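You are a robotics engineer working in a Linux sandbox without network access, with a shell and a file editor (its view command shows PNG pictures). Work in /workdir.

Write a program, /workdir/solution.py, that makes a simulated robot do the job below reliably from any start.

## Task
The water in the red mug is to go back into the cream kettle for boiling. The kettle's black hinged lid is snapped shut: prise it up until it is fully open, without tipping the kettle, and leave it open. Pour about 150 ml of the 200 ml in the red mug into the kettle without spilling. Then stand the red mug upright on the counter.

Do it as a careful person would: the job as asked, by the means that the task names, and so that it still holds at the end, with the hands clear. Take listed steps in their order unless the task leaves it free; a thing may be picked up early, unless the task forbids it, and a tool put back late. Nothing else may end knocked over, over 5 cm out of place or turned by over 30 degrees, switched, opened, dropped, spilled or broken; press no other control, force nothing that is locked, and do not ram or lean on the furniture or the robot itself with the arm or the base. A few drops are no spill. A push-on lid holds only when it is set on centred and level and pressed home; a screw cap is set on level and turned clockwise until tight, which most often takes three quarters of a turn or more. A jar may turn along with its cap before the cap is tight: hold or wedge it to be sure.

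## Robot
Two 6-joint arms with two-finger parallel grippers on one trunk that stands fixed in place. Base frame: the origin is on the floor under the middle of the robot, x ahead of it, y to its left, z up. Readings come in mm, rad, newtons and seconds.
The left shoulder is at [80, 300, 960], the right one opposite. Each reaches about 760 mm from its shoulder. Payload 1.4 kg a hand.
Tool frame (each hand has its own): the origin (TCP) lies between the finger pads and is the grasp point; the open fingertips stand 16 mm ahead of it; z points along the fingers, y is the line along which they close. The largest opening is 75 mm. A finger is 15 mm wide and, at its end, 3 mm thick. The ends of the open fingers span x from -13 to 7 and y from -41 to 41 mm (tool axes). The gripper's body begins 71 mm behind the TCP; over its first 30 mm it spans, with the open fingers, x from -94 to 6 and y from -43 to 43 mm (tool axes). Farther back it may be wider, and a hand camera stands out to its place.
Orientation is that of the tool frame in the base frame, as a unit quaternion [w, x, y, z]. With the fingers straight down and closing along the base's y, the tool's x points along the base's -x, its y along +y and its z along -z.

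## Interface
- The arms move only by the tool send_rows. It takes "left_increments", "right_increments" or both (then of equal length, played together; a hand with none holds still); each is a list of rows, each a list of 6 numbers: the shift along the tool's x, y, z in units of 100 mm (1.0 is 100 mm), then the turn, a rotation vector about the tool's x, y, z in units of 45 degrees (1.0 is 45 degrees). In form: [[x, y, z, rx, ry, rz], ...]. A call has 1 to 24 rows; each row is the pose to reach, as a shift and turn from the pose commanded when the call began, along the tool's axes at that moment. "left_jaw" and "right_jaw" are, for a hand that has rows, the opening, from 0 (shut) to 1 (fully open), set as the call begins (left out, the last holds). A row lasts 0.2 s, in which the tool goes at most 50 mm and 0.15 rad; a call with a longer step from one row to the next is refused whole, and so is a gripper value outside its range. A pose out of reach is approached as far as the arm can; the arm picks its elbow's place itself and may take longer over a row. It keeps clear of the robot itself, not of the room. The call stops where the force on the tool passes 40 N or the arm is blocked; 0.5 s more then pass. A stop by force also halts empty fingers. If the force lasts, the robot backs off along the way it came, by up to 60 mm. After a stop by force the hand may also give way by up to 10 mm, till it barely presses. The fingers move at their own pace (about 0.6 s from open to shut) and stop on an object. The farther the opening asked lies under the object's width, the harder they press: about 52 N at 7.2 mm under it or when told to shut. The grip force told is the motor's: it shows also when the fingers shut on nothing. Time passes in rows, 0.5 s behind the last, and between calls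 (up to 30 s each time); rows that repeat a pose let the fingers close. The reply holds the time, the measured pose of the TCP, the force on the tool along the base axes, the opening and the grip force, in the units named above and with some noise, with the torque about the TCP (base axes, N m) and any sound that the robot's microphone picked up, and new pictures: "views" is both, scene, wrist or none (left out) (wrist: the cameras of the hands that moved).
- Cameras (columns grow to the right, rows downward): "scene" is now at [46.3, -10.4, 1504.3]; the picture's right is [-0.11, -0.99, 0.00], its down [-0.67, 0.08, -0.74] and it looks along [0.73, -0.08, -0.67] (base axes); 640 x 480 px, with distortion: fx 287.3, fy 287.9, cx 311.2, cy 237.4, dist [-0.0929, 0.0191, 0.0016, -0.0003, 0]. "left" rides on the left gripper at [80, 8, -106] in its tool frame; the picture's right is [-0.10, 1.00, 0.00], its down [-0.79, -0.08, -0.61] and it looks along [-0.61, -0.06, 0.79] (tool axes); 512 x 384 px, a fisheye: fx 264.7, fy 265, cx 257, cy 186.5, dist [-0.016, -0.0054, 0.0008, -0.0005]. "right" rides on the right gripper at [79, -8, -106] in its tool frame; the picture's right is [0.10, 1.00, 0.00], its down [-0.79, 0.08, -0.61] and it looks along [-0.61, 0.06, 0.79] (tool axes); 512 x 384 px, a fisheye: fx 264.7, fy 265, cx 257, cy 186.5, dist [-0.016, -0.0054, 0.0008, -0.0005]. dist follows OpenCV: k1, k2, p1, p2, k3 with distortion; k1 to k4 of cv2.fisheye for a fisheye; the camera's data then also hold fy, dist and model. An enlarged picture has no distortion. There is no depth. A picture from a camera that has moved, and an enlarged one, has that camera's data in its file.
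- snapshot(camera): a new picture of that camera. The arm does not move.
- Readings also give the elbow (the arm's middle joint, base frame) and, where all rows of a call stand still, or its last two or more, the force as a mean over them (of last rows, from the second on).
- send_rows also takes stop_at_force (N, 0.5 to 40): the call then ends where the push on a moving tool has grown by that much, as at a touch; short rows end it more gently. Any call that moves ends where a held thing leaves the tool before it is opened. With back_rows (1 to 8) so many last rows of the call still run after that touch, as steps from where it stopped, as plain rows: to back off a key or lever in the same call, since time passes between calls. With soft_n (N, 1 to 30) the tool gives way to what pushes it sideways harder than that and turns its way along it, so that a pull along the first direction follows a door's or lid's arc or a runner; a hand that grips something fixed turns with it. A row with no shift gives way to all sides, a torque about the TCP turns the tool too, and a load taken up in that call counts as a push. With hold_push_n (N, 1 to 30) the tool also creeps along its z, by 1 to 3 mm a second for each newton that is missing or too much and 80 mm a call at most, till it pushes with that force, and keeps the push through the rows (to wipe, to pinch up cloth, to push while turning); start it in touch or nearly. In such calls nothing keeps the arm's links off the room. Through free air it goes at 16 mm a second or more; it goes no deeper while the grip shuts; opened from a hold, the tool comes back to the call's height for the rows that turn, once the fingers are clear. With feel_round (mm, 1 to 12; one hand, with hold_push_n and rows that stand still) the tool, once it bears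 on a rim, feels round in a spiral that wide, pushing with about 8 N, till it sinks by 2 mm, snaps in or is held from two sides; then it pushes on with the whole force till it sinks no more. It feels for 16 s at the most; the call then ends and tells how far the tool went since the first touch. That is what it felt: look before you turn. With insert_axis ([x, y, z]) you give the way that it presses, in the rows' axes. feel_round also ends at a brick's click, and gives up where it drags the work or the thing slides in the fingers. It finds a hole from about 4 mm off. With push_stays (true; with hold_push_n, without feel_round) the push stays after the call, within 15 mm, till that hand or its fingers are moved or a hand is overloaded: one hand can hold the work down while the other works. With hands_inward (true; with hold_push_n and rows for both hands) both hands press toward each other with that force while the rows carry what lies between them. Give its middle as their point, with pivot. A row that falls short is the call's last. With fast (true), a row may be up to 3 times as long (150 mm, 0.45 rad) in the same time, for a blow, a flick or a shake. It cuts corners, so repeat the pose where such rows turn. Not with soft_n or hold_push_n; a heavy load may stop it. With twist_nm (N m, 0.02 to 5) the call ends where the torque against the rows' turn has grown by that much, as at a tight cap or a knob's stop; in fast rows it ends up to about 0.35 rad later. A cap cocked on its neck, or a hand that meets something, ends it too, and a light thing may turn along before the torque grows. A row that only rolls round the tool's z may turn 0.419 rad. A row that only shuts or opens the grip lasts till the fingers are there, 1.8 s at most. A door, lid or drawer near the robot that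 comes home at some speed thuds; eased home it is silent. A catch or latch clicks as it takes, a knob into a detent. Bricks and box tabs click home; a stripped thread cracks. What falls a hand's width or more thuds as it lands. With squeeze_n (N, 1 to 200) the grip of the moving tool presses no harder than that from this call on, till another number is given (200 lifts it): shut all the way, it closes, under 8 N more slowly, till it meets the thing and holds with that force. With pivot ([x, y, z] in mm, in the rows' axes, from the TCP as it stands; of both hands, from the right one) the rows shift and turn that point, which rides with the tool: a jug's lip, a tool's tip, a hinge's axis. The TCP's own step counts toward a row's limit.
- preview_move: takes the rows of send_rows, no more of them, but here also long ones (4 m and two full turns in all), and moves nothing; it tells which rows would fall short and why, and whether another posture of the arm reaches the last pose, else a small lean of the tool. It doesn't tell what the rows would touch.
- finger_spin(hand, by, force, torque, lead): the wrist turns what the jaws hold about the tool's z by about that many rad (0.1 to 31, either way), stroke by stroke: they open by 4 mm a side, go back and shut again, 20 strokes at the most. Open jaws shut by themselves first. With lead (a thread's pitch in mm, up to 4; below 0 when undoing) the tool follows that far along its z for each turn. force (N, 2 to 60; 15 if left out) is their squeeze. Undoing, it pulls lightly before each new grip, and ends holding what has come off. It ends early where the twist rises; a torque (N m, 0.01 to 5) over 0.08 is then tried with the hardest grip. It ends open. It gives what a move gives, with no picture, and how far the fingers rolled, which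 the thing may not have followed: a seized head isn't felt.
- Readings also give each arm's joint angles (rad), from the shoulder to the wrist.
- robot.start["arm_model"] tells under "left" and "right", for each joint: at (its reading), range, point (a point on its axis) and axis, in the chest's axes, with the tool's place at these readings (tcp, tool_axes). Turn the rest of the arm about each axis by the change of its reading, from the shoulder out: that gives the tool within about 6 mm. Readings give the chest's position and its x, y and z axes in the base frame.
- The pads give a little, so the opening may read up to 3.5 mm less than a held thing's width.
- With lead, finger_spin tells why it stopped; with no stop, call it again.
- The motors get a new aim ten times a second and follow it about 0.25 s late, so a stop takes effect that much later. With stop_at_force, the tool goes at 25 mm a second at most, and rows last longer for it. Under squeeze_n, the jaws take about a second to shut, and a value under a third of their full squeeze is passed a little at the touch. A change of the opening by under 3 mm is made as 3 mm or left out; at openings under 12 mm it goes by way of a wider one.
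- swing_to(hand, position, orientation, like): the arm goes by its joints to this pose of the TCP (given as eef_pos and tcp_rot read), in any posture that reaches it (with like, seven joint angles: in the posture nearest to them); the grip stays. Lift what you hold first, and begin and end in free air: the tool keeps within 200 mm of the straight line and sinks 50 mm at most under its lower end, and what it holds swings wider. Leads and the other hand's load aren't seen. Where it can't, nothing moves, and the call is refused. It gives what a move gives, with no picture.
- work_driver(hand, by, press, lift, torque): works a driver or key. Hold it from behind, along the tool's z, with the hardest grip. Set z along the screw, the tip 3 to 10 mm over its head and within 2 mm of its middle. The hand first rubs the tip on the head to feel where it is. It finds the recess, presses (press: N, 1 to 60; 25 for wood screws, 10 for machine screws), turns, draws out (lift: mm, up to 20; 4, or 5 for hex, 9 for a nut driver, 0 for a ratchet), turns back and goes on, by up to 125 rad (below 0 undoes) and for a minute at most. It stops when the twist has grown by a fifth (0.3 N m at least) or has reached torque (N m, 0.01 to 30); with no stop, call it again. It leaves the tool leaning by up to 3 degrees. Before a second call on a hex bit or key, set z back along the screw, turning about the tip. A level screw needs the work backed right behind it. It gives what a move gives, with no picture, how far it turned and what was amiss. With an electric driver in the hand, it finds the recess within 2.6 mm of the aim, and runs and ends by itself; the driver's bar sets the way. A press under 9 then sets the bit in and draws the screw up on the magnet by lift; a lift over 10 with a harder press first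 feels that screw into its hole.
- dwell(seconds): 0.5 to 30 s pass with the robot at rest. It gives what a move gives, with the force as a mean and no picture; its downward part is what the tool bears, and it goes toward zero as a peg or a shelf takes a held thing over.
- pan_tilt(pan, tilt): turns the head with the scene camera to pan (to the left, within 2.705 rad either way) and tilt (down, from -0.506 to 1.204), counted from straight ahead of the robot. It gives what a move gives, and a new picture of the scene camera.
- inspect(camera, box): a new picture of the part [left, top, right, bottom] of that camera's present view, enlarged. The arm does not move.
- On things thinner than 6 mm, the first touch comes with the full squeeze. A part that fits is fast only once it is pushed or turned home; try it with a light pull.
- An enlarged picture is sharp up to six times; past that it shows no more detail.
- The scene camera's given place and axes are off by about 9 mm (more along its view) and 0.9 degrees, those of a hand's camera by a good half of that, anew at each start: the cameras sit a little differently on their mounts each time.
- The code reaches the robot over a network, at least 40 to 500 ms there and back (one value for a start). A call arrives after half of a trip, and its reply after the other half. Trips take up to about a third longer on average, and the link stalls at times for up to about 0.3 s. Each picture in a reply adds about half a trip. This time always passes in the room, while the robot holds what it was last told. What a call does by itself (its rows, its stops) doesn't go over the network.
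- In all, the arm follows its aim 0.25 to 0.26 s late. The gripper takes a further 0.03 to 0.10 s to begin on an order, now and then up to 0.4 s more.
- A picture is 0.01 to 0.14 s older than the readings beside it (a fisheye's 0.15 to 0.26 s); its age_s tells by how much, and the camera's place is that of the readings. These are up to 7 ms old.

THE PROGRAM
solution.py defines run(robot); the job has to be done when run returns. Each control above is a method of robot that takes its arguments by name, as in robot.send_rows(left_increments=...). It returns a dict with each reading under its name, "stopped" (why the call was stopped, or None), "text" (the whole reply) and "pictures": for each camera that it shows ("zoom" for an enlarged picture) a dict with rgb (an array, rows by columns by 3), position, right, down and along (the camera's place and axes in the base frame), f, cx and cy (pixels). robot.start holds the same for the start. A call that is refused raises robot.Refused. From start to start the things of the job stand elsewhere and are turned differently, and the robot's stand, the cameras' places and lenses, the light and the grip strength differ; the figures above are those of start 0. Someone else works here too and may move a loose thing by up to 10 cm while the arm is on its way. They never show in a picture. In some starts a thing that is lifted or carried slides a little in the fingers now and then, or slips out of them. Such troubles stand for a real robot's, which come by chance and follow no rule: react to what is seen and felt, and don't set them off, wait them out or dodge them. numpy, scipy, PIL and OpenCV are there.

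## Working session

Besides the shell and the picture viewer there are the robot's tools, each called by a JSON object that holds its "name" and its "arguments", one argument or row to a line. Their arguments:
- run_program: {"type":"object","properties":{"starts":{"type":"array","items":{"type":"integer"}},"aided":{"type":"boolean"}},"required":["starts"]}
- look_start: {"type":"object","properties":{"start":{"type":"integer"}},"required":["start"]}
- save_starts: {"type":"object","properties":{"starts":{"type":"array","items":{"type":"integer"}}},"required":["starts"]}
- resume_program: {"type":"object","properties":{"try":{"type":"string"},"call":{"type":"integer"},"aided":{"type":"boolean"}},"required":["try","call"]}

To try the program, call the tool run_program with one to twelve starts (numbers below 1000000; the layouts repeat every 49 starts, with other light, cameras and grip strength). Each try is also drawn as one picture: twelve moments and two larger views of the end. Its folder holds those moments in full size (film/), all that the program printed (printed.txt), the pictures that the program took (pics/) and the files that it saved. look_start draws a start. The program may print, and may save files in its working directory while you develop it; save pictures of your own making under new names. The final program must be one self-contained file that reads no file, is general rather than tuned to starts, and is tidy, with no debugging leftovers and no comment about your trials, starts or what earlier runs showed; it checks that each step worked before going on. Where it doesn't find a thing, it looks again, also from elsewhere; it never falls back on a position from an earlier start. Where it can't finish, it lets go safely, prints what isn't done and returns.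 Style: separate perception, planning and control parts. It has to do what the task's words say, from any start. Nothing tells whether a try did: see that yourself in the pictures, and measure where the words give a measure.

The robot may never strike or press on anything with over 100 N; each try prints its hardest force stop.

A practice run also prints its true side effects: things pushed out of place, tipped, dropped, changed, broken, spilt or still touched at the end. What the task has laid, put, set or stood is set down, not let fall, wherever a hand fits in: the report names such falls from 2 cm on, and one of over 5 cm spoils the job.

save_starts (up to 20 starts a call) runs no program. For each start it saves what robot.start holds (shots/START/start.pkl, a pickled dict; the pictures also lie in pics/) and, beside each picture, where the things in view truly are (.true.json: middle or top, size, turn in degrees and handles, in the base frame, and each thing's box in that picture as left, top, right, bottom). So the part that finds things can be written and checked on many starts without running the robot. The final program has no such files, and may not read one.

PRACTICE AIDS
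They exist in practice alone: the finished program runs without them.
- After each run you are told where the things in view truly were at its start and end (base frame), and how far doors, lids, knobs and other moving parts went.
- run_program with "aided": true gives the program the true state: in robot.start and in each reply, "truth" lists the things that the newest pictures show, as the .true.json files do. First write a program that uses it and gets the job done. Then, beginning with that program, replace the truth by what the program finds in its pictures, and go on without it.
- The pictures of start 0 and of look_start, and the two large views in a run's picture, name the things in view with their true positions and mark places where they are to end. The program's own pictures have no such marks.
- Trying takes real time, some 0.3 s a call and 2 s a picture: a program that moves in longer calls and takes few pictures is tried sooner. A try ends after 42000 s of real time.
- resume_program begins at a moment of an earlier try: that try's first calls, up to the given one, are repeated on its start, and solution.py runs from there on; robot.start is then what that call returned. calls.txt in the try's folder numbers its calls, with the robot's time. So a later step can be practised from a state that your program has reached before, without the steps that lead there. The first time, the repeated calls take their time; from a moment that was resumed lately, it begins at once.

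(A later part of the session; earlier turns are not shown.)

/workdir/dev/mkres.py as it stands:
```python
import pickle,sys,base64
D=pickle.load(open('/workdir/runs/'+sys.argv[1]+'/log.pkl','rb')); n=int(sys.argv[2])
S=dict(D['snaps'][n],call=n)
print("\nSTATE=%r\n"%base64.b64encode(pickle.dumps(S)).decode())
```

```bash
cd /workdir; cat src/e_plan.py
```

```text
# ======================================================================================
# Planning
# ======================================================================================

ENOUGH, PLENTY = 6.0, 14.0  # ease: degrees from a joint's limit, or mm from an obstacle


def grid(*values):
    """Every combination of some values, as one array for each."""
    return [column.ravel() for column in np.meshgrid(*values, indexing="ij")]


def parked_joints(side):
    """An arm out to its side, where it hides nothing from the head."""
    return np.array([0.9 * SIDE[side], -0.1, 1.75, 1.3, 0, 0])


def finger_balls(opening):
    """Balls (x, y, z, radius) that fill the fingers, in the tool frame."""
    one = np.array([(0, 2, 12, 5), (-20, 4, -8, 6), (0, 7, -25, 7), (-38, 7, -24, 7), (-4, 12, -45, 12), (-56, 12, -46, 12)])
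    one = one + (0, opening / 2, 0, 0)
    return np.r_[one, one * (1, -1, 1, 1)]


def body_balls(opening):
    """Balls that fill the gripper's body, its motor and its camera."""
    reach = max(45.0, opening / 2 + 31) - 15
    plate = [(x, y, -78, 19) for x in (-10, -44, -79) for y in (-reach, 0, reach)]
    rest = [(-44, 0, -115, 32), (-44, 0, -145, 32), (-80, 0, -108, 17),
            (5, 0, -122, 13), (30, 0, -121, 14), (55, 0, -120, 16), (88, 0, -118, 24)]
    return np.array(plate + rest, float)


def hand_balls(opening):
    return np.r_[body_balls(opening), finger_balls(opening)]


def mug_balls(mug):
    """Balls that fill a mug at a pose."""
    middles = [26 * heading(angle) + z * Z for angle in np.arange(0, 360, 40) * DEG for z in (12, 48, 84)]
    return np.insert(carry(mug, middles), 3, 15, axis=1)


def arm_balls(side, q):
    """Middles and radii of balls that fill the arm's links."""
    shoulder, elbow, knuckle, wrist = np.moveaxis(forward(side, q)[1], -2, 0)
    back = unit(np.cross(wrist - knuckle, heading(q[..., 0] + np.pi / 2)))
    middles = [wrist, wrist + 55 * back, knuckle, knuckle + 45 * back]
    middles += [elbow + share * (knuckle - elbow) for share in (0, 0.2, 0.4, 0.6, 0.8)]
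    middles += [shoulder + share * (elbow - shoulder) for share in (0.45, 0.7)]
    return np.stack(middles, -2), np.array([38, 44, 44, 38, 58, 52, 45, 42, 42, 48, 50], float)


class Room(NamedTuple):
    """What an arm has to keep clear of. The counter begins at `front`; beyond `back` it holds other crockery."""
    kettle: np.ndarray = None
    lid: float = 0.0
    mug: np.ndarray = None
    front: float = 300.0
    back: float = 500.0

    def distance(self, points, side):
        other = "right" if side == "left" else "left"
        parked, joints = forward(other, parked_joints(other))
        parts = [box_distance(points, (self.front - 40, -900, 0), (1200, 900, COUNTER)),
                 box_distance(points, (self.back, -900, 0), (1200, 900, COUNTER + 100)),
                 box_distance(points, (600, -900, 0), (1200, -400, 1220)),  # the appliances
                 box_distance(points, (-200, -70, 0), (50, 70, 1700)),  # the mast of the head
                 polyline_distance(points, np.r_[joints[:3], [place_of(parked)]]) - 80,
                 900 - points[..., 0]]
        if self.kettle is not None:
            parts.append(Kettle(self.lid).distance(carry(inverse(self.kettle), points)))
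        if self.mug is not None:
            parts.append(Mug().distance(carry(inverse(self.mug), points)))
        return np.minimum.reduce(parts)

    def clearance(self, side, q, tools, balls):
        middles, radii = arm_balls(side, q)
        points = np.concatenate([carry(tools, balls[:, :3]), middles], -2)
        return (self.distance(points, side) - np.r_[balls[:, 3], radii]).min(-1)


def ease(posture, stages):
    """How easily an arm takes the poses of some stages, for each of many candidates.

    A stage is the tool's poses, the room then, the balls that fill the hand, and the clearance to keep in hand.
    """
    solved = [posture.joints(tools) for tools, *_ in stages]
    least = np.minimum(np.min([margin for _, margin in solved], axis=0), PLENTY)
    for (before, _), (after, _) in zip(solved, solved[1:]):
        least[np.abs(after - before).max(-1) > 80 * DEG] = -np.inf
    for (q, _), (tools, room, balls, keep) in zip(solved, stages):
        left = least > 0
        if left.any():
            least[left] = np.minimum(least[left], room.clearance(posture.side, q[left], tools[left], balls) - keep)
    return least


def find_route(start, end, spread, judge):
    """A short way between two points in any coordinates, along which judge(points) stays large."""
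    random, shares = np.random.default_rng(0), np.linspace(0, 1, 9)[1:, None]
    wanted = min(5, judge(np.array([start, end])).min() - 3)
    for width in (1, 2, 3, 3):
        best = np.linspace(start, end, 4)
        for scale in (width, width, 1.0, 0.6, 0.6, 0.3):
            corners = np.repeat(best[None], 50, axis=0)
            corners[1:, 1:3] += scale * spread * (random.normal(size=(49, 1, len(start))) + 0.7 * random.normal(size=(49, 2, len(start))))
            ways = (corners[:, :-1, None] + shares * np.diff(corners, axis=1)[:, :, None]).reshape(50, -1, len(start))
            steps = norm(np.diff(ways, axis=1, prepend=corners[:, :1]) / spread)
            margins = judge(ways)
            chosen = np.argmin((steps * (1 + (np.maximum(60 - margins, 0) / 15) ** 2 + 5 * np.maximum(10 - margins, 0))).sum(1))
            best = corners[chosen]
        if judge(resample(best, 0.2 * spread.min())).min() > wanted:
            return best
    raise Trouble("no free way for the arm")


def route_empty(posture, room, start, end, opening):
    """Joint angles close together on a free way for an empty hand."""
    def judge(q):
        limits = np.minimum(q - COMMAND_LOW, COMMAND_HIGH - q).min(-1) / DEG
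        return np.minimum(room.clearance(posture.side, q, posture.tool(q), hand_balls(opening)), 30 + 6 * limits)

    return resample(find_route(start, end, np.array([0.2, 0.25, 0.25, 0.35, 0.35, 0.35]), judge), 0.03)[1:]


def route_upright(posture, room, hold, start, end):
    """Poses close together on a free way for the upright mug, which the tool holds at the pose `hold` in it."""
    balls = np.r_[hand_balls(14), mug_balls(inverse(hold))]

    def judge(way):
        tools = upright(way[..., :3], way[..., 3] / 200) @ hold
        q, margin = posture.joints(tools)
        return np.minimum(room.clearance(posture.side, q, tools, balls), 4 * margin)

    ends = [np.r_[place_of(mug), 200 * (np.pi + wrap(yaw_of(mug) - np.pi))] for mug in (start, end)]
    way = resample(find_route(*ends, np.array([50.0, 50, 50, 50]), judge), 10)[1:]
    return upright(way[:, :3], way[:, 3] / 200)


class Prise(NamedTuple):
    """The shut fingers as a blade that goes in at the spout and levers the lid up. Poses are in the kettle's frame.

    The blade lies on one `face`, is turned in its plane by `skew`, and goes in at the slope `steep`.
    """
    side: str
    skew: float
    face: int
    steep: float

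    def askew(self):
        """How far the blade, whose one edge slants, points off the kettle's middle plane."""
        return self.skew + 20 * DEG * self.face

    def blade(self, x, z, slope, length=0.0):
        """The blade that slopes down over the point (x, z), reaches `length` beyond it and lies evenly in the spout."""
        skew, face, slope, askew = (np.asarray(value)[..., None] for value in (self.skew, self.face, slope, self.askew()))
        up, ahead = np.sin(slope) * X + np.cos(slope) * Z, np.cos(slope) * X - np.sin(slope) * Z
        tip = x * X + z * Z + length * ahead + 22 * askew * Y
        return tool_pose(tip, np.cos(skew) * ahead + np.sin(skew) * Y, face * up) @ pose((1, 0, -18))

    def coming(self):
        """The poses on the way to the spout."""
        return [self.blade(-66, 208, 48 * DEG) @ pose(-85 * Z), self.blade(-56, 200, self.steep, -30), self.dipping(-10)]

    def dipping(self, depth):
        return self.blade(-53, Kettle.HEIGHT - depth, self.steep)

    def levering(self, slope):
        return pose(np.multiply.outer(-slope / DEG / 10, Z)) @ self.blade(-54, 201, slope, 26)

    def lifting(self, lid):
        x, _, z = carry(Lid(lid).pose, (-22, 0, 187))
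        return self.blade(x - 25, z + 3, 8 * DEG, 26)


def plan_prise(postures, room, least=ENOUGH):
    """The best way to prise the lid, or None. The steeper and straighter the blade, the farther it gets under the lid."""
    options = []
    for side, posture in postures.items():
        askew, face, steep = grid(np.arange(-30, 31, 5) * DEG, (1, -1), np.array([50, 55, 60, 66]) * DEG)
        ways, balls = Prise(side, askew - 20 * DEG * face, face, steep), body_balls(0)
        stages = [(tools, 0) for tools in ways.coming() + [ways.levering(steep)]]
        stages += [(ways.levering(8 * DEG), 5 * DEG), (ways.lifting(45 * DEG), 50 * DEG), (ways.lifting(Lid.FULLY_OPEN), Lid.FULLY_OPEN)]
        eases = ease(posture, [(room.kettle @ tools, room._replace(lid=lid), balls, 0) for tools, lid in stages])
        bites = (0.5 * steep - 0.2 * np.abs(askew)) / DEG - 12.5
        worth = 0.7 * np.minimum(eases, 10) + bites
        options += [(worth[k], Prise(side, ways.skew[k], face[k], steep[k])) for k in np.flatnonzero(np.minimum(eases, bites) > least)]
    return best_of(options)


def best_of(options):
    """Of pairs of a worth and a plan, the plan of most worth; None if there is none."""
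    return max(options, key=lambda option: option[0])[1] if options else None


def volume_at(tilt):
    """The ml that the mug can hold at a tilt."""
    across = np.linspace(-Mug.BORE, Mug.BORE, 281)
    depths = np.maximum(Mug.HEIGHT - Mug.FLOOR - np.multiply.outer(np.tan(tilt), Mug.BORE - across), 0)
    return depths @ (2 * np.sqrt(Mug.BORE ** 2 - across ** 2)) * (across[1] - across[0]) / 1000


def tilt_leaving(volume):
    tilts = np.arange(0, 89, 0.25) * DEG
    return np.interp(-volume, -volume_at(tilts), tilts)


def pinch(place, toward, pitch):
    """The tool at a place, with its fingers pointing to a bearing and pitched down, and closing level."""
    pitch = np.asarray(pitch)[..., None]
    return tool_pose(place, np.cos(pitch) * heading(toward) - np.sin(pitch) * Z, heading(toward + np.pi / 2))


def backed_off(tool, back, up):
    return pose(up * Z) @ tool @ pose(-back * Z)


class Grasp(NamedTuple):
    """The tool's pose in a thing's frame, the way there (mm back and up), the opening for it, and the widths of a good grip."""
    hold: np.ndarray
    way: tuple
    opening: float
    widths: tuple

    def tools(self):
        return [backed_off(self.hold, back, up) for back, up in self.way]


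HANDLE_HOLD = pinch((61, 0, 56), np.pi, 31 * DEG)
DROOPING_HOLD = pinch((58, 0, 58), np.pi, 23 * DEG)  # the same once the full mug hangs in the fingers
BY_HANDLE = Grasp(HANDLE_HOLD, ((90, 25), (45, 5), (10, 0)), 48, (9, 18))
by_rim = partial(Grasp, way=((50, 45), (20, 23)), opening=26, widths=(1.5, 14))
by_kettle_handle = partial(Grasp, way=((80, 0), (40, 0)), opening=50, widths=(15, 30))


class Pour(NamedTuple):
    """The mug tilts toward the bearing `toward` in the kettle's frame, with its handle at `handle` from that way.

    Its lip keeps `shy` from the middle of the mouth, away from the lid, and `lift` over the lowest way.
    """
    toward: float
    handle: float
    shy: float
    lift: float

    def mug(self, tilt):
        """The mug's pose in the kettle's frame. The lip goes well in, since a thin stream runs back under the mug."""
        ahead = np.interp(tilt / DEG, [0, 25, 38, 50], [-130, -60, -12, 4])
        height = np.interp(tilt / DEG, [0, 25, 38, 50, 60, 75], [56, 72, 84, 70, 53, 32]) + self.lift
        lip = np.multiply.outer(Kettle.HEIGHT + height, Z) - np.multiply.outer(self.shy, X) + ahead * heading(self.toward)
        return upright(lip, self.toward) @ pose(axes=rotation(tilt * Y)) @ upright((-38, 0, -Mug.HEIGHT), self.handle)


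def plan_pour(posture, room, hold, least):
    """The best way for an arm to pour into the open kettle, or None."""
    handles = np.array([60, 75, 90, 105, 120]) * DEG
    ways = Pour(*grid(np.arange(0, 360, 10) * DEG, np.r_[handles, -handles], (10.0, 16, 22), (0.0, 12, 24)))
    room, balls = room._replace(lid=Lid.FULLY_OPEN, mug=None), np.r_[hand_balls(14), mug_balls(inverse(hold))]
    eases = ease(posture, [(room.kettle @ ways.mug(tilt * DEG) @ hold, room, balls, 3) for tilt in (0, 25, 38, 50, 60, 74)])
    worth = eases - ways.lift / 5 - ways.shy / 3 - 6 * np.abs(np.cos(ways.handle))
    return best_of([(worth[k], Pour(*(column[k] for column in ways))) for k in np.flatnonzero(eases > least)])


def ease_of_taking(posture, room, mugs):
    """How easily an arm takes mugs at some poses by the handle and lifts them."""
    tools, room, balls = mugs @ HANDLE_HOLD, room._replace(mug=None), hand_balls(BY_HANDLE.opening)
    return ease(posture, [(mugs @ BY_HANDLE.tools()[0], room, balls, 16), (tools, room, balls, 0), (pose(70 * Z) @ tools, room, balls, 16)])


def plan_showing(posture, room, hold, eye):
    """A pose of the held mug at which the head sees deep into it past the hand, or None."""
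    x, y, z, turn = grid((320, 360, 400, 440), (-200, -120, -40, 40, 120), (975, 1030), np.arange(45, 316, 15) * DEG)
    places = np.c_[x, y, z]
    mugs = upright(places, bearing(places - eye) + turn)
    eases = ease(posture, [(mugs @ hold, room, np.r_[hand_balls(14), mug_balls(inverse(hold))], 20)])
    depth = 2 * Mug.BORE * (eye[2] - z - Mug.HEIGHT) / norm((places - eye)[:, :2])
    worth = eases + np.minimum(depth, 95) - 0.02 * norm(places - place_of(room.kettle))
    return best_of([(worth[k], mugs[k]) for k in np.flatnonzero((eases > ENOUGH) & (np.cos(turn) > -0.6))])


def standing_hold(hold):
    """The tool's pose in a standing mug's frame that lies nearest to a hold and keeps the camera off the counter."""
    for _ in range(30):
        if carry(hold, body_balls(0)[-1, :3])[2] > 30:
            break
        hold = hold @ pose(axes=rotation(DEG * Y))
    return hold


class Slide(NamedTuple):
    """An arm takes a thing and slides it over the counter to the pose `goal`."""
    side: str
    grasp: Grasp
    goal: np.ndarray


def between(start, goal, share):
    """The upright pose a share of the way from one to another."""
    return upright(place_of(start) + share * (place_of(goal) - place_of(start)),
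                   yaw_of(start) + share * wrap(yaw_of(goal) - yaw_of(start)))


def rim_hold(around, toward, pitch):
    """The tool in the mug's frame with its wall between the fingertips, which stay over the water."""
    depth, ahead = (np.interp(pitch / DEG, [33, 45, 60, 75], values)[:, None] for values in ([18, 22, 24, 24], [10, 6, -2, -10]))
    corner = (Mug.RADIUS + Mug.BORE) / 2 * heading(around) + ahead * heading(toward) + (Mug.HEIGHT - depth) * Z
    return pinch(corner, toward, pitch) @ pose((-7, 0, -16))


def mug_goals(postures, room, pourers):
    """Poses to slide the mug to that bring its handle into, or nearer to, the reach of an arm that can pour; and their costs."""
    x, y, _ = place_of(room.mug)
    inner = np.clip(max(room.front + 80, 500) - x, -130, 30)
    steps = np.unique(np.round(np.array(grid((0, inner / 2, inner), (-80, -40, 0, 40, 80))).T, -1), axis=0)
    step, turn = grid(range(len(steps)), np.arange(-180, 180, 10) * DEG)
    goals = upright(np.insert((x, y) + steps[step], 2, COUNTER, axis=1), yaw_of(room.mug) + turn)
    apart = Kettle(room.lid).distance(carry(inverse(room.kettle), place_of(goals) + 50 * Z))
    good = np.max([ease_of_taking(postures[side], room, goals) for side in pourers], axis=0) >= PLENTY
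    good &= np.roll(good.reshape(-1, 36), 1, 1).ravel() & np.roll(good.reshape(-1, 36), -1, 1).ravel() & (apart > 100)
    if not good.any():
        return goals[:0], np.zeros(0)
    rest = (np.abs(wrap(turn[:, None] - turn[good])) / DEG + norm(steps[step][:, None] - steps[step][good])).min(1)
    costs = 25 * (rest > 0) + 0.3 * rest + 0.05 * np.abs(turn) / DEG + 0.05 * norm(steps[step]) + 0.01 * steps[step, 0]
    chosen = (rest < rest[(turn == 0) & ~steps[step].any(1)].min()) & (np.abs(turn) < 135 * DEG) & (apart > 90) | good
    return goals[chosen], costs[chosen]


def plan_mug_slide(postures, room, pourers):
    """The best slide of the mug, by its rim or its handle, toward an arm that can pour; or None."""
    goals, costs = mug_goals(postures, room, pourers)
    if not len(goals):
        return None
    mugs = [between(room.mug, goals, share) for share in (0, 0.33, 0.67, 1)]
    around, way, pitch = grid(np.arange(30, 331, 15) * DEG, (1, -1), np.array([33, 45, 60, 75]) * DEG)
    rims = by_rim(rim_hold(around, around + way * np.pi / 2, pitch))
    (far, near), bare, balls, options = rims.tools(), room._replace(mug=None), body_balls(rims.opening), []
    for side, posture in postures.items():
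        eases = np.min([ease_of_taking(posture, room, mug) for mug in mugs], axis=0)
        options += [(eases[k] - costs[k] + 8, Slide(side, BY_HANDLE, goals[k])) for k in np.flatnonzero(eases > ENOUGH)]
        first = ease(posture, [(room.mug @ tools, room, balls, keep) for tools, keep in ((far, 16), (near, 0), (rims.hold, 0))])
        hold, goal = grid(np.flatnonzero(first > ENOUGH), np.arange(len(goals)))
        if len(hold):
            tools = [mug[goal] @ rims.hold[hold] for mug in mugs] + [goals[goal] @ far[hold]]
            eases = np.minimum(first[hold], ease(posture, [(t, bare, balls, 12) for t in tools]))
            worth = eases - costs[goal] + 10 * np.minimum(pitch[hold], 50 * DEG)
            options += [(worth[k], Slide(side, by_rim(rims.hold[hold[k]]), goals[goal[k]])) for k in np.flatnonzero(eases > ENOUGH)]
    return best_of(options)


def plan_kettle_slide(postures, room, goal, shares=(1.0, 0.7, 0.4)):
    """A slide of the kettle by its handle to a pose, or a share of the way there; None if there is none."""
    aside, pitch = grid(np.arange(-90, 91, 15) * DEG, np.array([15, 30, 45]) * DEG)
    grasps = by_kettle_handle(pinch((124, 0, 120), np.pi + aside, pitch) @ pose(3 * Z))
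    holds, far, balls = grasps.hold, grasps.tools()[0], hand_balls(grasps.opening)
    for share in shares:
        kettles, options = [between(room.kettle, goal, part) for part in np.linspace(0, share, 5)], []
        gaps = [Kettle(0.0).distance(carry(inverse(kettle), mug_balls(room.mug)[:, :3])).min() for kettle in kettles]
        if min(gaps) < min(45, gaps[0] - 3):
            continue
        way = [(kettles[0], far)] + [(kettle, holds) for kettle in kettles] + [(kettles[-1], far)]
        for side, posture in postures.items():
            eases = ease(posture, [(kettle @ tools, room._replace(kettle=kettle), balls, 0) for kettle, tools in way])
            worth = eases - 3 * np.abs(aside) - 5 * np.abs(pitch - 25 * DEG)
            options += [(worth[k], Slide(side, by_kettle_handle(holds[k]), kettles[-1])) for k in np.flatnonzero(eases > ENOUGH)]
        if options:
            return best_of(options)
    return None


def pouring_arms(postures, room, least=ENOUGH):
    """The arms that can pour into the kettle where it stands."""
    return [side for side, posture in postures.items() if plan_pour(posture, room, DROOPING_HOLD, least)]


def workable(postures, room, least):
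    """Whether the lid, unless it is open, can be prised and the mug be poured where the kettle stands."""
    return bool((room.lid == Lid.FULLY_OPEN or plan_prise(postures, room, least))
                and pouring_arms(postures, room, min(least, ENOUGH + 2)))


def plan_kettle_turn(postures, room):
    """A slide toward the nearest pose at which the kettle is workable, even if it falls short a little; or None."""
    most = max(place_of(room.kettle)[0] - room.front - Kettle.FOOT_RADIUS - 10, 0)
    turns, pulls = grid(np.arange(-130, 131, 10) * DEG, np.unique(np.minimum((0, 25, 55, 85), most)))
    for least, shares in ((ENOUGH + 4, (1.0,)), (ENOUGH + 1, (1.0,)), (ENOUGH + 1, (0.7, 0.4))):
        for k in np.argsort(np.abs(turns) / DEG + 0.7 * pulls):
            places = [upright(place_of(room.kettle) - pull * X, yaw_of(room.kettle) + turn)
                      for pull, turn in ((pulls[k], turns[k]), (0.7 * pulls[k], turns[k] - np.sign(turns[k]) * 8 * DEG))]
            slide = plan_kettle_slide(postures, room._replace(lid=Lid.FULLY_OPEN), places[0], shares)
            if slide and all(workable(postures, room._replace(kettle=kettle), least) for kettle in places):
                return slide
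    return None
```

```bash
cd /workdir; cat dev/mk.sh dev/x_dbg.py dev/j0.py dev/j1.py dev/j2.py dev/tr.sh
```

```text
#!/bin/bash
# mk.sh script [RUN CALL]
cd /workdir
cat src/[a-h]_*.py dev/x_dbg.py > solution.py
if [ -n "$2" ]; then python3 dev/mkres.py $2 $3 >> solution.py; fi
for f in ${1//,/ }; do cat dev/$f >> solution.py; done
python3 -m py_compile solution.py && echo built


import pickle,builtins,base64,traceback,time as _time
np.set_printoptions(precision=1,suppress=True,linewidth=220)
_LOG=open('trace.txt','w'); LOG=[]; TRUTH={}; LAST={}; CALLS=[]; SENT=[]; SNAPS={}; JOB=[]; BASE=[0]
def trace(*a): builtins.print(*a,file=_LOG,flush=True)
def delta(a,b,pt=(0,0,0)): return np.r_[carry(a,np.array(pt,float))-carry(b,np.array(pt,float)),rotation_vector(a@inverse(b))/DEG]
def ncall(): return BASE[0]+len(CALLS)
def _take(rep):
    if 'clock' in rep and 'left_width' in rep: LAST.update(rep)
    for t in rep.get('truth',[])[::-1]:
        if t['name']=='mug' and t['centre'][0]>600 and t['yaw'] in (38,136) and t['tilt']==0 and t['centre'][0]%5==0: continue
        TRUTH[t['name']]=t
    extra=[l for l in rep.get('text','').split('\n') if not l.startswith(('left_','right_','clock','chest','head','left joints','right joints','stops so far')) and 'picture' not in l and 'stops so far' not in l]
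    if extra and 'left_width' in rep: trace('   TEXT',rep.get('clock'),[e[:220] for e in extra])
    return rep
class Spy:
    def __init__(s,r): s._r=r; s.start=_take(r.start); s.Refused=r.Refused
    def __getattr__(s,n):
        f=getattr(s._r,n)
        def g(**k):
            t=_time.time(); r=f(**k); CALLS.append((n,r.get('clock'),_time.time()-t,len(r.get('pictures') or ()))); return _take(r)
        return g
def trueK(): t=TRUTH['kettle']; return upright(np.r_[t['centre'][:2],900.]-28.5*heading(t['yaw']*DEG),t['yaw']*DEG)
def trueM(): a=TRUTH['mug']['yaw']*DEG; return upright(np.r_[TRUTH['mug']['centre'][:2],900.]-19*heading(a),a)
def _keep(tag,view,**k): LOG.append(dict(tag=tag,rgb=view.rgb,view={k:v for k,v in view.__dict__.items() if k not in('rgb','blocked')},truth=dict(TRUTH),clock=LAST.get('clock'),**k))
_search=search
def search(view,model,guess,spread,span):
    r=_search(view,model,guess,spread,span)
    trace('   look',type(model).__name__,round(r.score,2),'span',round(span),'off',delta(r.pose,guess,model.MIDDLE))
    LOG.append(dict(rgb=view.rgb,view={k:v for k,v in view.__dict__.items() if k not in('rgb','blocked')},model=type(model).__name__,lid=getattr(model,'lid',0),guess=guess,found=r.pose,score=r.score,truth=dict(TRUTH),clock=LAST.get('clock')))
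    return r
def _plain(v): return ('__nt__',type(v).__name__,[_plain(x) for x in v]) if hasattr(v,'_fields') else ('__po__',v.side,v.__dict__) if isinstance(v,Posture) else v
def _mkpo(v): p=Posture(v[1]); p.__dict__.update(v[2]); return p
def _unplain(v): return _mkpo(v) if isinstance(v,tuple) and len(v)==3 and isinstance(v[0],str) and v[0]=='__po__' else globals()[v[1]](*[_unplain(x) for x in v[2]]) if isinstance(v,tuple) and len(v)==3 and isinstance(v[0],str) and v[0]=='__nt__' else v
def snap(job):
    return deepcopy(dict(job={k:_plain(v) for k,v in job.__dict__.items() if k not in('arms','postures','head')},
        arms={s:dict({k:_plain(v) for k,v in a.__dict__.items() if k not in('robot','posture')},_posture=a.posture.__dict__) for s,a in job.arms.items()}))
def restore(job,b64):
    S=pickle.loads(base64.b64decode(b64)); BASE[0]=S['call']
    for k,v in S['job'].items(): setattr(job,k,_unplain(v))
    for s,d in S['arms'].items():
        job.arms[s].posture.__dict__.update(d.pop('_posture'))
        for k,v in d.items():
            if k not in('q','read','width'): setattr(job.arms[s],k,_unplain(v))
    return job
_init=Job.__init__
def _ji(s,r): _init(s,r); JOB[:]=[s]
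Job.__init__=_ji
_send=Arm.send
def send(s,*a,**k):
    try: r=_send(s,*a,**k)
    finally:
        if JOB: SNAPS[ncall()]=snap(JOB[0])
    SENT.append(dict(side=s.side,q=s.q,cmd=s.command,aim=s.aim,F=r[s.side+'_force'],M=r[s.side+'_moment'],load=(s.weight,s.load_middle),raw=r[s.side+'_joint angles'],state=s.posture.state,call=ncall(),clock=r['clock'],width=s.width)); return r
Arm.send=send
def save(): pickle.dump(dict(looks=LOG,sent=SENT,snaps=SNAPS,calls=CALLS),open('log.pkl','wb'))
def _truth():
    out=''
    if 'kettle' in TRUTH and 'kettle lid' in TRUTH: k=TRUTH['kettle']; out+=f" K{place_of(trueK())[:2].round()} y{k['yaw']} t{k['tilt']} lid {TRUTH['kettle lid']['now']}"
    if 'mug' in TRUTH: m=TRUTH['mug']; out+=f" M{m['centre']} y{m['yaw']} t{m['tilt']}"
    return out
def _now(): return f"{LAST.get('clock',0):.0f}s #{ncall()}"
def _wrap(cls,name,show=None):
    f=getattr(cls,name)
    def g(self,*a,**k):
        trace(f"{_now()} > {name}",*[x for x in a if isinstance(x,(str,float))])
        try: r=f(self,*a,**k)
        except Exception as e: trace(f"{_now()} ! {name} {e!r}",_truth()); raise
        trace(f"{_now()} < {name}",show(self,r,*a) if show else '',_truth()); return r
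    setattr(cls,name,g)
_p=lambda T: f'{place_of(T)[:2].round()} {yaw_of(T)/DEG:.0f}'
def guarded(f):
    def run(robot):
        t=_time.time()
        try: f(Spy(robot))
        except Exception: trace(traceback.format_exc()); raise
        finally: trace('real',round(_time.time()-t),'calls',len(CALLS),'in calls',round(sum(c[2] for c in CALLS))); save()
    return run


_wrap(Job,'survey',lambda s,r: f'K{_p(s.room.kettle)} lid {s.room.lid/DEG:.0f} M{_p(s.room.mug)} water {s.water:.0f}')
_wrap(Job,'slide',lambda s,r,n,p: f'{p.side} goal {_p(p.goal)} open {p.grasp.opening} pitch {np.arcsin(-p.grasp.hold[2,2])/DEG:.0f} left {delta(s.arms[p.side].tool,s.arms[p.side].target)}')
_wrap(Job,'open_lid',lambda s,r,p: f'{p.side} askew {p.askew()/DEG:.0f} face {p.face} steep {p.steep/DEG:.0f}')
_wrap(Job,'take',lambda s,r,a,*x: f'{a.side} width {a.width}')
_wrap(Job,'pour_mug'); _wrap(Job,'stand_mug'); _wrap(Job,'show_water',lambda s,r,a: r); _wrap(Arm,'set_down',lambda s,r,t: f'{r:.1f} {delta(s.tool,t)}')
_wrap(Job,'tip',lambda s,r,a,p,t0,t1: f'{a.side} {np.array(p)/[DEG,DEG,1,1]} {t0/DEG:.1f}->{t1/DEG:.1f}')
_wrap(Head,'sees_moved',lambda s,r,*a: r)
_h=Arm.holding
def holding(a,v,hold):
    h=_h(a,v,hold)
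    if h is None: trace('   hold None w',a.width)
    else: trace('   hold',delta(h,HANDLE_HOLD),'w',a.width,'tilt',round(tilt_of(a.tool@inverse(h))/DEG,1),'lag',delta(a.tool,a.target),'true',TRUTH.get('mug',{}).get('tilt'))
    return h
Arm.holding=holding
_fh=find_held
def find_held(view,mug,pads):
    r=_fh(view,mug,pads); trace('   held',round(r.score,2)); _keep('held',view,guess=mug,found=r.pose,model='Mug',score=r.score,pads=pads); return r
def lid_angle(view,kettle,spread,angles):
    f=[fit(view,Kettle(a),kettle,spread) for a in angles]; sup=np.array([x.support() for x in f]); i=sup.argmax()
    trace('   lid_angle',angles[i]/DEG,sup.round(),round(f[i].score,2),_truth()); _keep('lid',view,guess=kettle,found=f[i].pose,model='Kettle',lid=angles[i],score=f[i].score); return angles[i]
_fs=find_standing
def find_standing(view,model,place):
    r=_fs(view,model,place); trace('   standing',type(model).__name__,round(getattr(model,'lid',0),1),round(r.score,2),round(r.support())); _keep('standing',view,guess=upright(place,0.),found=r.pose,model=type(model).__name__,lid=getattr(model,'lid',0),score=r.score); return r
_s2=Arm.send
def send2(s,aims,opening=None,weights=None,**k):
    if weights is not None and len(weights)>8:
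        r=_s2(s,aims,opening,weights,views='wrist',**k); _keep('flow',View(r['pictures'][s.side])); J=JOB[0]
        trace('   flow est tilt',round(tilt_of(s.tool@inverse(J.hold))/DEG,1),'lag',delta(s.tool,s.target),_truth()); return r
    return _s2(s,aims,opening,weights,**k)
Arm.send=send2
_print=print
def print(*a): _print(*a); trace('PRINT',*a)
run=guarded(run)


def _dry(s,arm):
    s.take(arm,'mug',BY_HANDLE); trace('   dry take',_truth()); s.poured=True
Job.pour_mug=_dry
_settle=Arm.settle
def _st(s,tool,*a,**k):
    n=ncall(); r=_settle(s,tool,*a,**k); trace('   settle',ncall()-n,round(r,1)); return r
Arm.settle=_st
_follow=Arm.follow
def _fo(s,tools,pace=20,**k):
    r=_follow(s,tools,pace,**k)
    if pace<10: trace('   follow',pace,'lag',delta(s.tool,s.target)[:3],'tip',carry(inverse(JOB[0].room.kettle)@s.tool,np.array([-1,0,18.])),_truth())
    return r
Arm.follow=_fo
#!/bin/bash
# tr.sh run  : compact trace
grep -v "^   standing\|File\|^    \|sees_moved" /workdir/runs/$1/trace.txt | cut -c1-${2:-170}
```

```bash
cd /workdir; dev/mk.sh j0.py,j1.py
```

```text
built
```

{"name": "run_program", "arguments": {
  "starts": [36,47],
  "aided": true
}}

```text
start 36: the program ran to its end; ended at 405 s after 190 calls; force stops 0; side effects: none; picture: runs/025_start36/film.png
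truly, at the start (base frame, mm): kettle lid middle [512.0, 57.0, 1099.0], turned to -0.0 degrees (shut 0.0, open 82.0); mug middle [555.0, -196.0, 947.0], turned -130.0 degrees; kettle middle [539.0, 65.0, 998.0], turned 19.0 degrees; tea counter top [510.0, 0.0, 900.0], turned -90.0 degrees; sponge middle [450.0, 530.0, 916.0]; kettle switch middle [593.0, -18.0, 922.0], turned to -0.0 degrees (shut 0.0, open 14.0)
truly, at the end (base frame, mm): kettle lid middle [560.0, 73.0, 1156.0], turned to 81.9 degrees (shut 0.0, open 82.0); mug middle [565.0, -188.0, 947.0], turned -129.0 degrees; kettle middle [539.0, 65.0, 998.0], turned 19.0 degrees; sponge middle [450.0, 530.0, 916.0]
truly, parts that move: kettle lid turns from 0 (shut) to 82 (open) degrees: -0 at the start, -0 to 81.9 on the way, 81.9 at the end; kettle switch turns from 0 (shut) to 14 (open) degrees: -0 at the start, -0 to -0 on the way, 0 at the end
Trouble: the lid stays shut.
Trouble: the lid stays shut.
Trouble: the lid stays shut.
Trouble: the lid stays shut.
Done: the lid is open, about 150 ml are in the kettle and the mug stands on the counter.

start 47: the program ran to its end; ended at 769 s after 509 calls; force stops 0; side effects: none; picture: runs/025_start47/film.png
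truly, at the start (base frame, mm): kettle lid middle [604.0, 123.0, 1099.0], turned to -0.0 degrees (shut 0.0, open 82.0); mug middle [461.0, -81.0, 947.0], turned -177.0 degrees; kettle middle [605.0, 151.0, 998.0], turned 90.0 degrees; tea counter top [560.0, 50.0, 900.0], turned -90.0 degrees; sponge middle [500.0, 580.0, 916.0]; parts carton middle [548.0, -294.0, 533.0], turned -93.0 degrees; left tea cupboard door middle [395.0, 445.0, 477.0], turned to 0.0 degrees (shut 0.0, open 100.0)
truly, at the end (base frame, mm): kettle lid middle [577.0, 157.0, 1156.0], turned to 81.8 degrees (shut 0.0, open 82.0); mug middle [542.0, -115.0, 947.0], turned 156.0 degrees; kettle middle [567.0, 138.0, 998.0], turned 61.0 degrees; sponge middle [500.0, 580.0, 916.0]
truly, parts that move: kettle lid turns from 0 (shut) to 82 (open) degrees: -0 at the start, -0 to 82 on the way, 81.8 at the end; left tea cupboard door turns from 0 (shut) to 100 (open) degrees: 0 at the start, 0 to 0 on the way, 0 at the end; kettle switch turns from 0 (shut) to 14 (open) degrees: 0 at the start, 0 to 0 on the way, 0 at the end
Trouble: the left arm was stopped: stopped in row 6 (left hand): the arm was blocked; the commanded pose is now the measured one.
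Trouble: the left hand does not get to the mug.
Trouble: the left hand does not get to the mug.
Trouble: the left hand does not get to the mug.
Trouble: the left hand does not get to the mug.
Trouble: the left hand does not get to the mug.
Trouble: the left hand does not get to the kettle.
Trouble: the left hand does not get to the kettle.
Giving up: too many tries. Not done: putting the kettle back.
```

```bash
cd /workdir; dev/tr.sh 025_start36 200 | head -150
```

```text
5s #2 > survey
6s #5 < survey K[513.  56.] 20 lid 0 M[ 576. -182.] -129 water 201  K[512.  56.] y19.0 t0 lid -0.0 M[555.0, -196.0, 947.0] y-130.0 t0
6s #5 > open_lid
   look Kettle 0.73 span 60 off [-4.  -2.7 -9.1 -1.6  1.5 -0.4]
   look Kettle 0.64 span 21 off [-3.5  3.2  2.3  0.8  0.1  0.7]
   look Kettle 0.56 span 12 off [ 0.6  0.9  0.8 -0.4  0.2 -1.6]
   lid_angle 0.0 [23. 17. 21. 22. -5.] 0.53  K[512.  56.] y19.0 t0 lid 10.6 M[555.0, -196.0, 947.0] y-130.0 t0
56s #24 ! open_lid Trouble('the lid stays shut')  K[512.  56.] y19.0 t0 lid 2.9 M[555.0, -196.0, 947.0] y-130.0 t0
PRINT Trouble: the lid stays shut.
   lid_angle 82.0 [43. 43. 43. 43.] 0.95  K[512.  56.] y19.0 t0 lid 2.9 M[555.0, -196.0, 947.0] y-130.0 t0
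66s #29 > survey
68s #32 < survey K[513.  56.] 20 lid 0 M[ 576. -182.] -129 water 201  K[512.  56.] y19.0 t0 lid 2.9 M[555.0, -196.0, 947.0] y-130.0 t0
68s #32 > open_lid
   look Kettle 0.66 span 56 off [ 0.9  1.1  4.7 -1.1 -1.  -1.5]
   look Kettle 0.56 span 19 off [-1.  -1.4  1.1  0.4 -0.1 -1.9]
   look Kettle 0.5 span 12 off [ 2.1 -2.4 -3.3  0.2  0.9  2.2]
   look Kettle 0.5 span 12 off [-0.8 -2.  -0.9  0.1  0.2 -0.1]
   lid_angle 0.0 [22. 16. 15. 13. -8.] 0.55  K[512.  56.] y19.0 t0 lid 11.3 M[555.0, -196.0, 947.0] y-130.0 t0
119s #52 ! open_lid Trouble('the lid stays shut')  K[512.  56.] y19.0 t0 lid 2.9 M[555.0, -196.0, 947.0] y-130.0 t0
PRINT Trouble: the lid stays shut.
   lid_angle 82.0 [43. 43. 43. 43.] 0.93  K[512.  56.] y19.0 t0 lid 2.9 M[555.0, -196.0, 947.0] y-130.0 t0
130s #57 > survey
131s #60 < survey K[513.  56.] 20 lid 0 M[ 576. -182.] -129 water 201  K[512.  56.] y19.0 t0 lid 2.9 M[555.0, -196.0, 947.0] y-130.0 t0
131s #60 > open_lid
   look Kettle 0.67 span 55 off [-0.4  2.3  3.9 -0.2 -1.  -1.6]
   look Kettle 0.54 span 18 off [-1.  -0.6  1.5  0.3  0.2 -1. ]
   look Kettle 0.51 span 12 off [ 1.7 -2.8 -3.1  0.3  0.8  1.8]
   look Kettle 0.49 span 12 off [-0.5 -1.5 -0.6  0.1  0.1 -0.1]
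   lid_angle 0.0 [ 21.  13.  15.  14. -10.] 0.55  K[512.  56.] y19.0 t0 lid 12.1 M[555.0, -196.0, 947.0] y-130.0 t0
181s #79 ! open_lid Trouble('the lid stays shut')  K[512.  56.] y19.0 t0 lid 2.9 M[555.0, -196.0, 947.0] y-130.0 t0
PRINT Trouble: the lid stays shut.
   lid_angle 82.0 [43. 43. 43. 43.] 0.93  K[512.  56.] y19.0 t0 lid 2.9 M[555.0, -196.0, 947.0] y-130.0 t0
192s #84 > survey
194s #87 < survey K[513.  56.] 20 lid 0 M[ 576. -182.] -129 water 201  K[512.  56.] y19.0 t0 lid 2.9 M[555.0, -196.0, 947.0] y-130.0 t0
194s #87 > open_lid
   look Kettle 0.69 span 55 off [ 0.7  2.4  2.5 -0.4 -0.9 -1.5]
   look Kettle 0.53 span 18 off [-1.2 -1.5  2.7  0.1 -0.  -1.2]
   look Kettle 0.45 span 12 off [ 1.  -1.1 -1.7  0.4  0.4  1.5]
   lid_angle 0.0 [18. 14. 15. -9. -7.] 0.49  K[512.  56.] y19.0 t0 lid 11.5 M[555.0, -196.0, 947.0] y-130.0 t0
241s #103 ! open_lid Trouble('the lid stays shut')  K[512.  56.] y19.0 t0 lid 2.9 M[555.0, -196.0, 947.0] y-130.0 t0
PRINT Trouble: the lid stays shut.
   lid_angle 82.0 [44. 44. 44. 44.] 0.93  K[512.  56.] y19.0 t0 lid 2.9 M[555.0, -196.0, 947.0] y-130.0 t0
252s #108 > survey
253s #111 < survey K[513.  56.] 20 lid 0 M[ 576. -182.] -129 water 201  K[512.  56.] y19.0 t0 lid 2.9 M[555.0, -196.0, 947.0] y-130.0 t0
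253s #111 > open_lid
   look Kettle 0.67 span 55 off [ 0.4  0.5  0.5 -0.4 -0.3 -1.5]
   look Kettle 0.53 span 18 off [-1.7 -0.5  2.3  0.4  0.1 -0.5]
   look Kettle 0.51 span 12 off [ 1.9 -2.2 -2.7  0.3  0.7  1.8]
   lid_angle 12.0 [15. 12. 18.  7. -9.] 0.49  K[512.  56.] y19.0 t0 lid 12.5 M[555.0, -196.0, 947.0] y-130.0 t0
295s #127 < open_lid left askew -15 face 1 steep 66  K[512.  56.] y19.0 t0 lid 81.9 M[555.0, -196.0, 947.0] y-130.0 t0
303s #130 > survey
   lid_angle 82.0 [81. 66. 33. 24.] 0.74  K[512.  56.] y19.0 t0 lid 81.9 M[555.0, -196.0, 947.0] y-130.0 t0
304s #133 < survey K[513.  57.] 20 lid 82 M[ 576. -182.] -129 water 201  K[512.  56.] y19.0 t0 lid 81.9 M[555.0, -196.0, 947.0] y-130.0 t0
304s #133 > pour_mug
304s #133 > take mug
   look Mug 0.96 span 60 off [-2.8 11.9 -1.9 -3.6  2.5 -0.5]
   look Mug 0.89 span 17 off [-3.  -6.4 -4.2  0.7  0.4  0.3]
   look Mug 0.89 span 12 off [-0.3 -2.6  0.7  0.6 -0.2 -0.3]
   look Mug 0.88 span 12 off [-3.3 -0.7 -1.3  0.6 -0.5  0.4]
335s #152 < take right width 13.1  K[512.  56.] y19.0 t0 lid 81.9 M[557.0, -193.0, 948.0] y-130.0 t1
   look Mug 0.87 span 12 off [ 2.7  2.6 -0.   0.5 -0.9 -0.4]
   held 0.83
   hold [-0.5  1.   3.2 -0.5 10.3  0.5] w 13.1 tilt 11.1 lag [ 0.3  1.6 -0.7  0.1 -0.1  0.3] true 15
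   held 0.91
   hold [-2.3  0.8  2.1 -0.1 11.  -0.1] w 13.1 tilt 0.3 lag [-1.4 -0.2  4.   0.8 -0.9  0.5] true 2
   look Kettle 0.86 span 54 off [12.6  8.1 10.   3.  -0.9  0.3]
   held 0.9
   hold [-1.5  1.4  2.7 -0.  10.3  0.3] w 13.1 tilt 24.5 lag [ 0.7  0.  -0.6  0.3 -0.7 -0. ] true 25
   look Kettle 0.84 span 22 off [-4.4 -5.8  2.5 -0.6  1.1  1.4]
   held 0.92
   hold [-2.1  1.1  3.  -0.1 10.   0.3] w 13.1 tilt 37.1 lag [ 2.3  0.5  0.7 -0.  -0.9  0.1] true 39
   look Kettle 0.72 span 16 off [-5.3 -4.9 -6.2 -0.4 -1.3 -2. ]
362s #168 > tip 0.6629138741382944 1.2692284675397303
   flow est tilt 72.5 lag [-0.1 -0.4 -2.5 -0.3 -0.1 -0.3]  K[512.  56.] y19.0 t0 lid 81.9 M[444.0, 56.0, 1151.0] y-112.0 t73
368s #170 < tip right [320. -90.  10.   0.] 38.0->72.7  K[512.  56.] y19.0 t0 lid 81.9 M[434.0, 57.0, 1160.0] y-111.0 t42
371s #171 > show_water
   held 0.89
   hold [-1.2  0.5  2.5 -0.1 10.4 -0.3] w 12.9 tilt 0.2 lag [-0.7  0.   0.4  0.2  0.   0. ] true 1
   look Mug 0.88 span 50 off [ 7.  -5.3 -1.  -0.6  0.4 -0.3]
376s #175 < show_water 41.57151748770863  K[512.  56.] y19.0 t0 lid 81.9 M[314.0, 18.0, 1026.0] y-113.0 t1
376s #175 < pour_mug   K[512.  56.] y19.0 t0 lid 81.9 M[314.0, 18.0, 1026.0] y-113.0 t1
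376s #175 > stand_mug
   held 0.86
   hold [-1.3  1.2  2.5 -0.4 10.5  0.6] w 12.9 tilt 4.9 lag [-0.4  0.  -1.6  0.1 -0.4  0.5] true 8
382s #177 > set_down
391s #183 < set_down -2.6 [ 4.9  1.6 -2.6  0.8 -2.9  0.8]  K[512.  56.] y19.0 t0 lid 81.9 M[565.0, -188.0, 948.0] y-129.0 t0
391s #183 < stand_mug   K[512.  56.] y19.0 t0 lid 81.9 M[565.0, -188.0, 948.0] y-129.0 t0
402s #187 > survey
   lid_angle 82.0 [80. 66. 30. 25.] 0.74  K[512.  56.] y19.0 t0 lid 81.9 M[565.0, -188.0, 947.0] y-129.0 t0
403s #190 < survey K[513.  57.] 20 lid 82 M[ 587. -174.] -128 water 51  K[512.  56.] y19.0 t0 lid 81.9 M[565.0, -188.0, 947.0] y-129.0 t0
PRINT Done: the lid is open, about 150 ml are in the kettle and the mug stands on the counter.
real 985 calls 190 in calls 928
```

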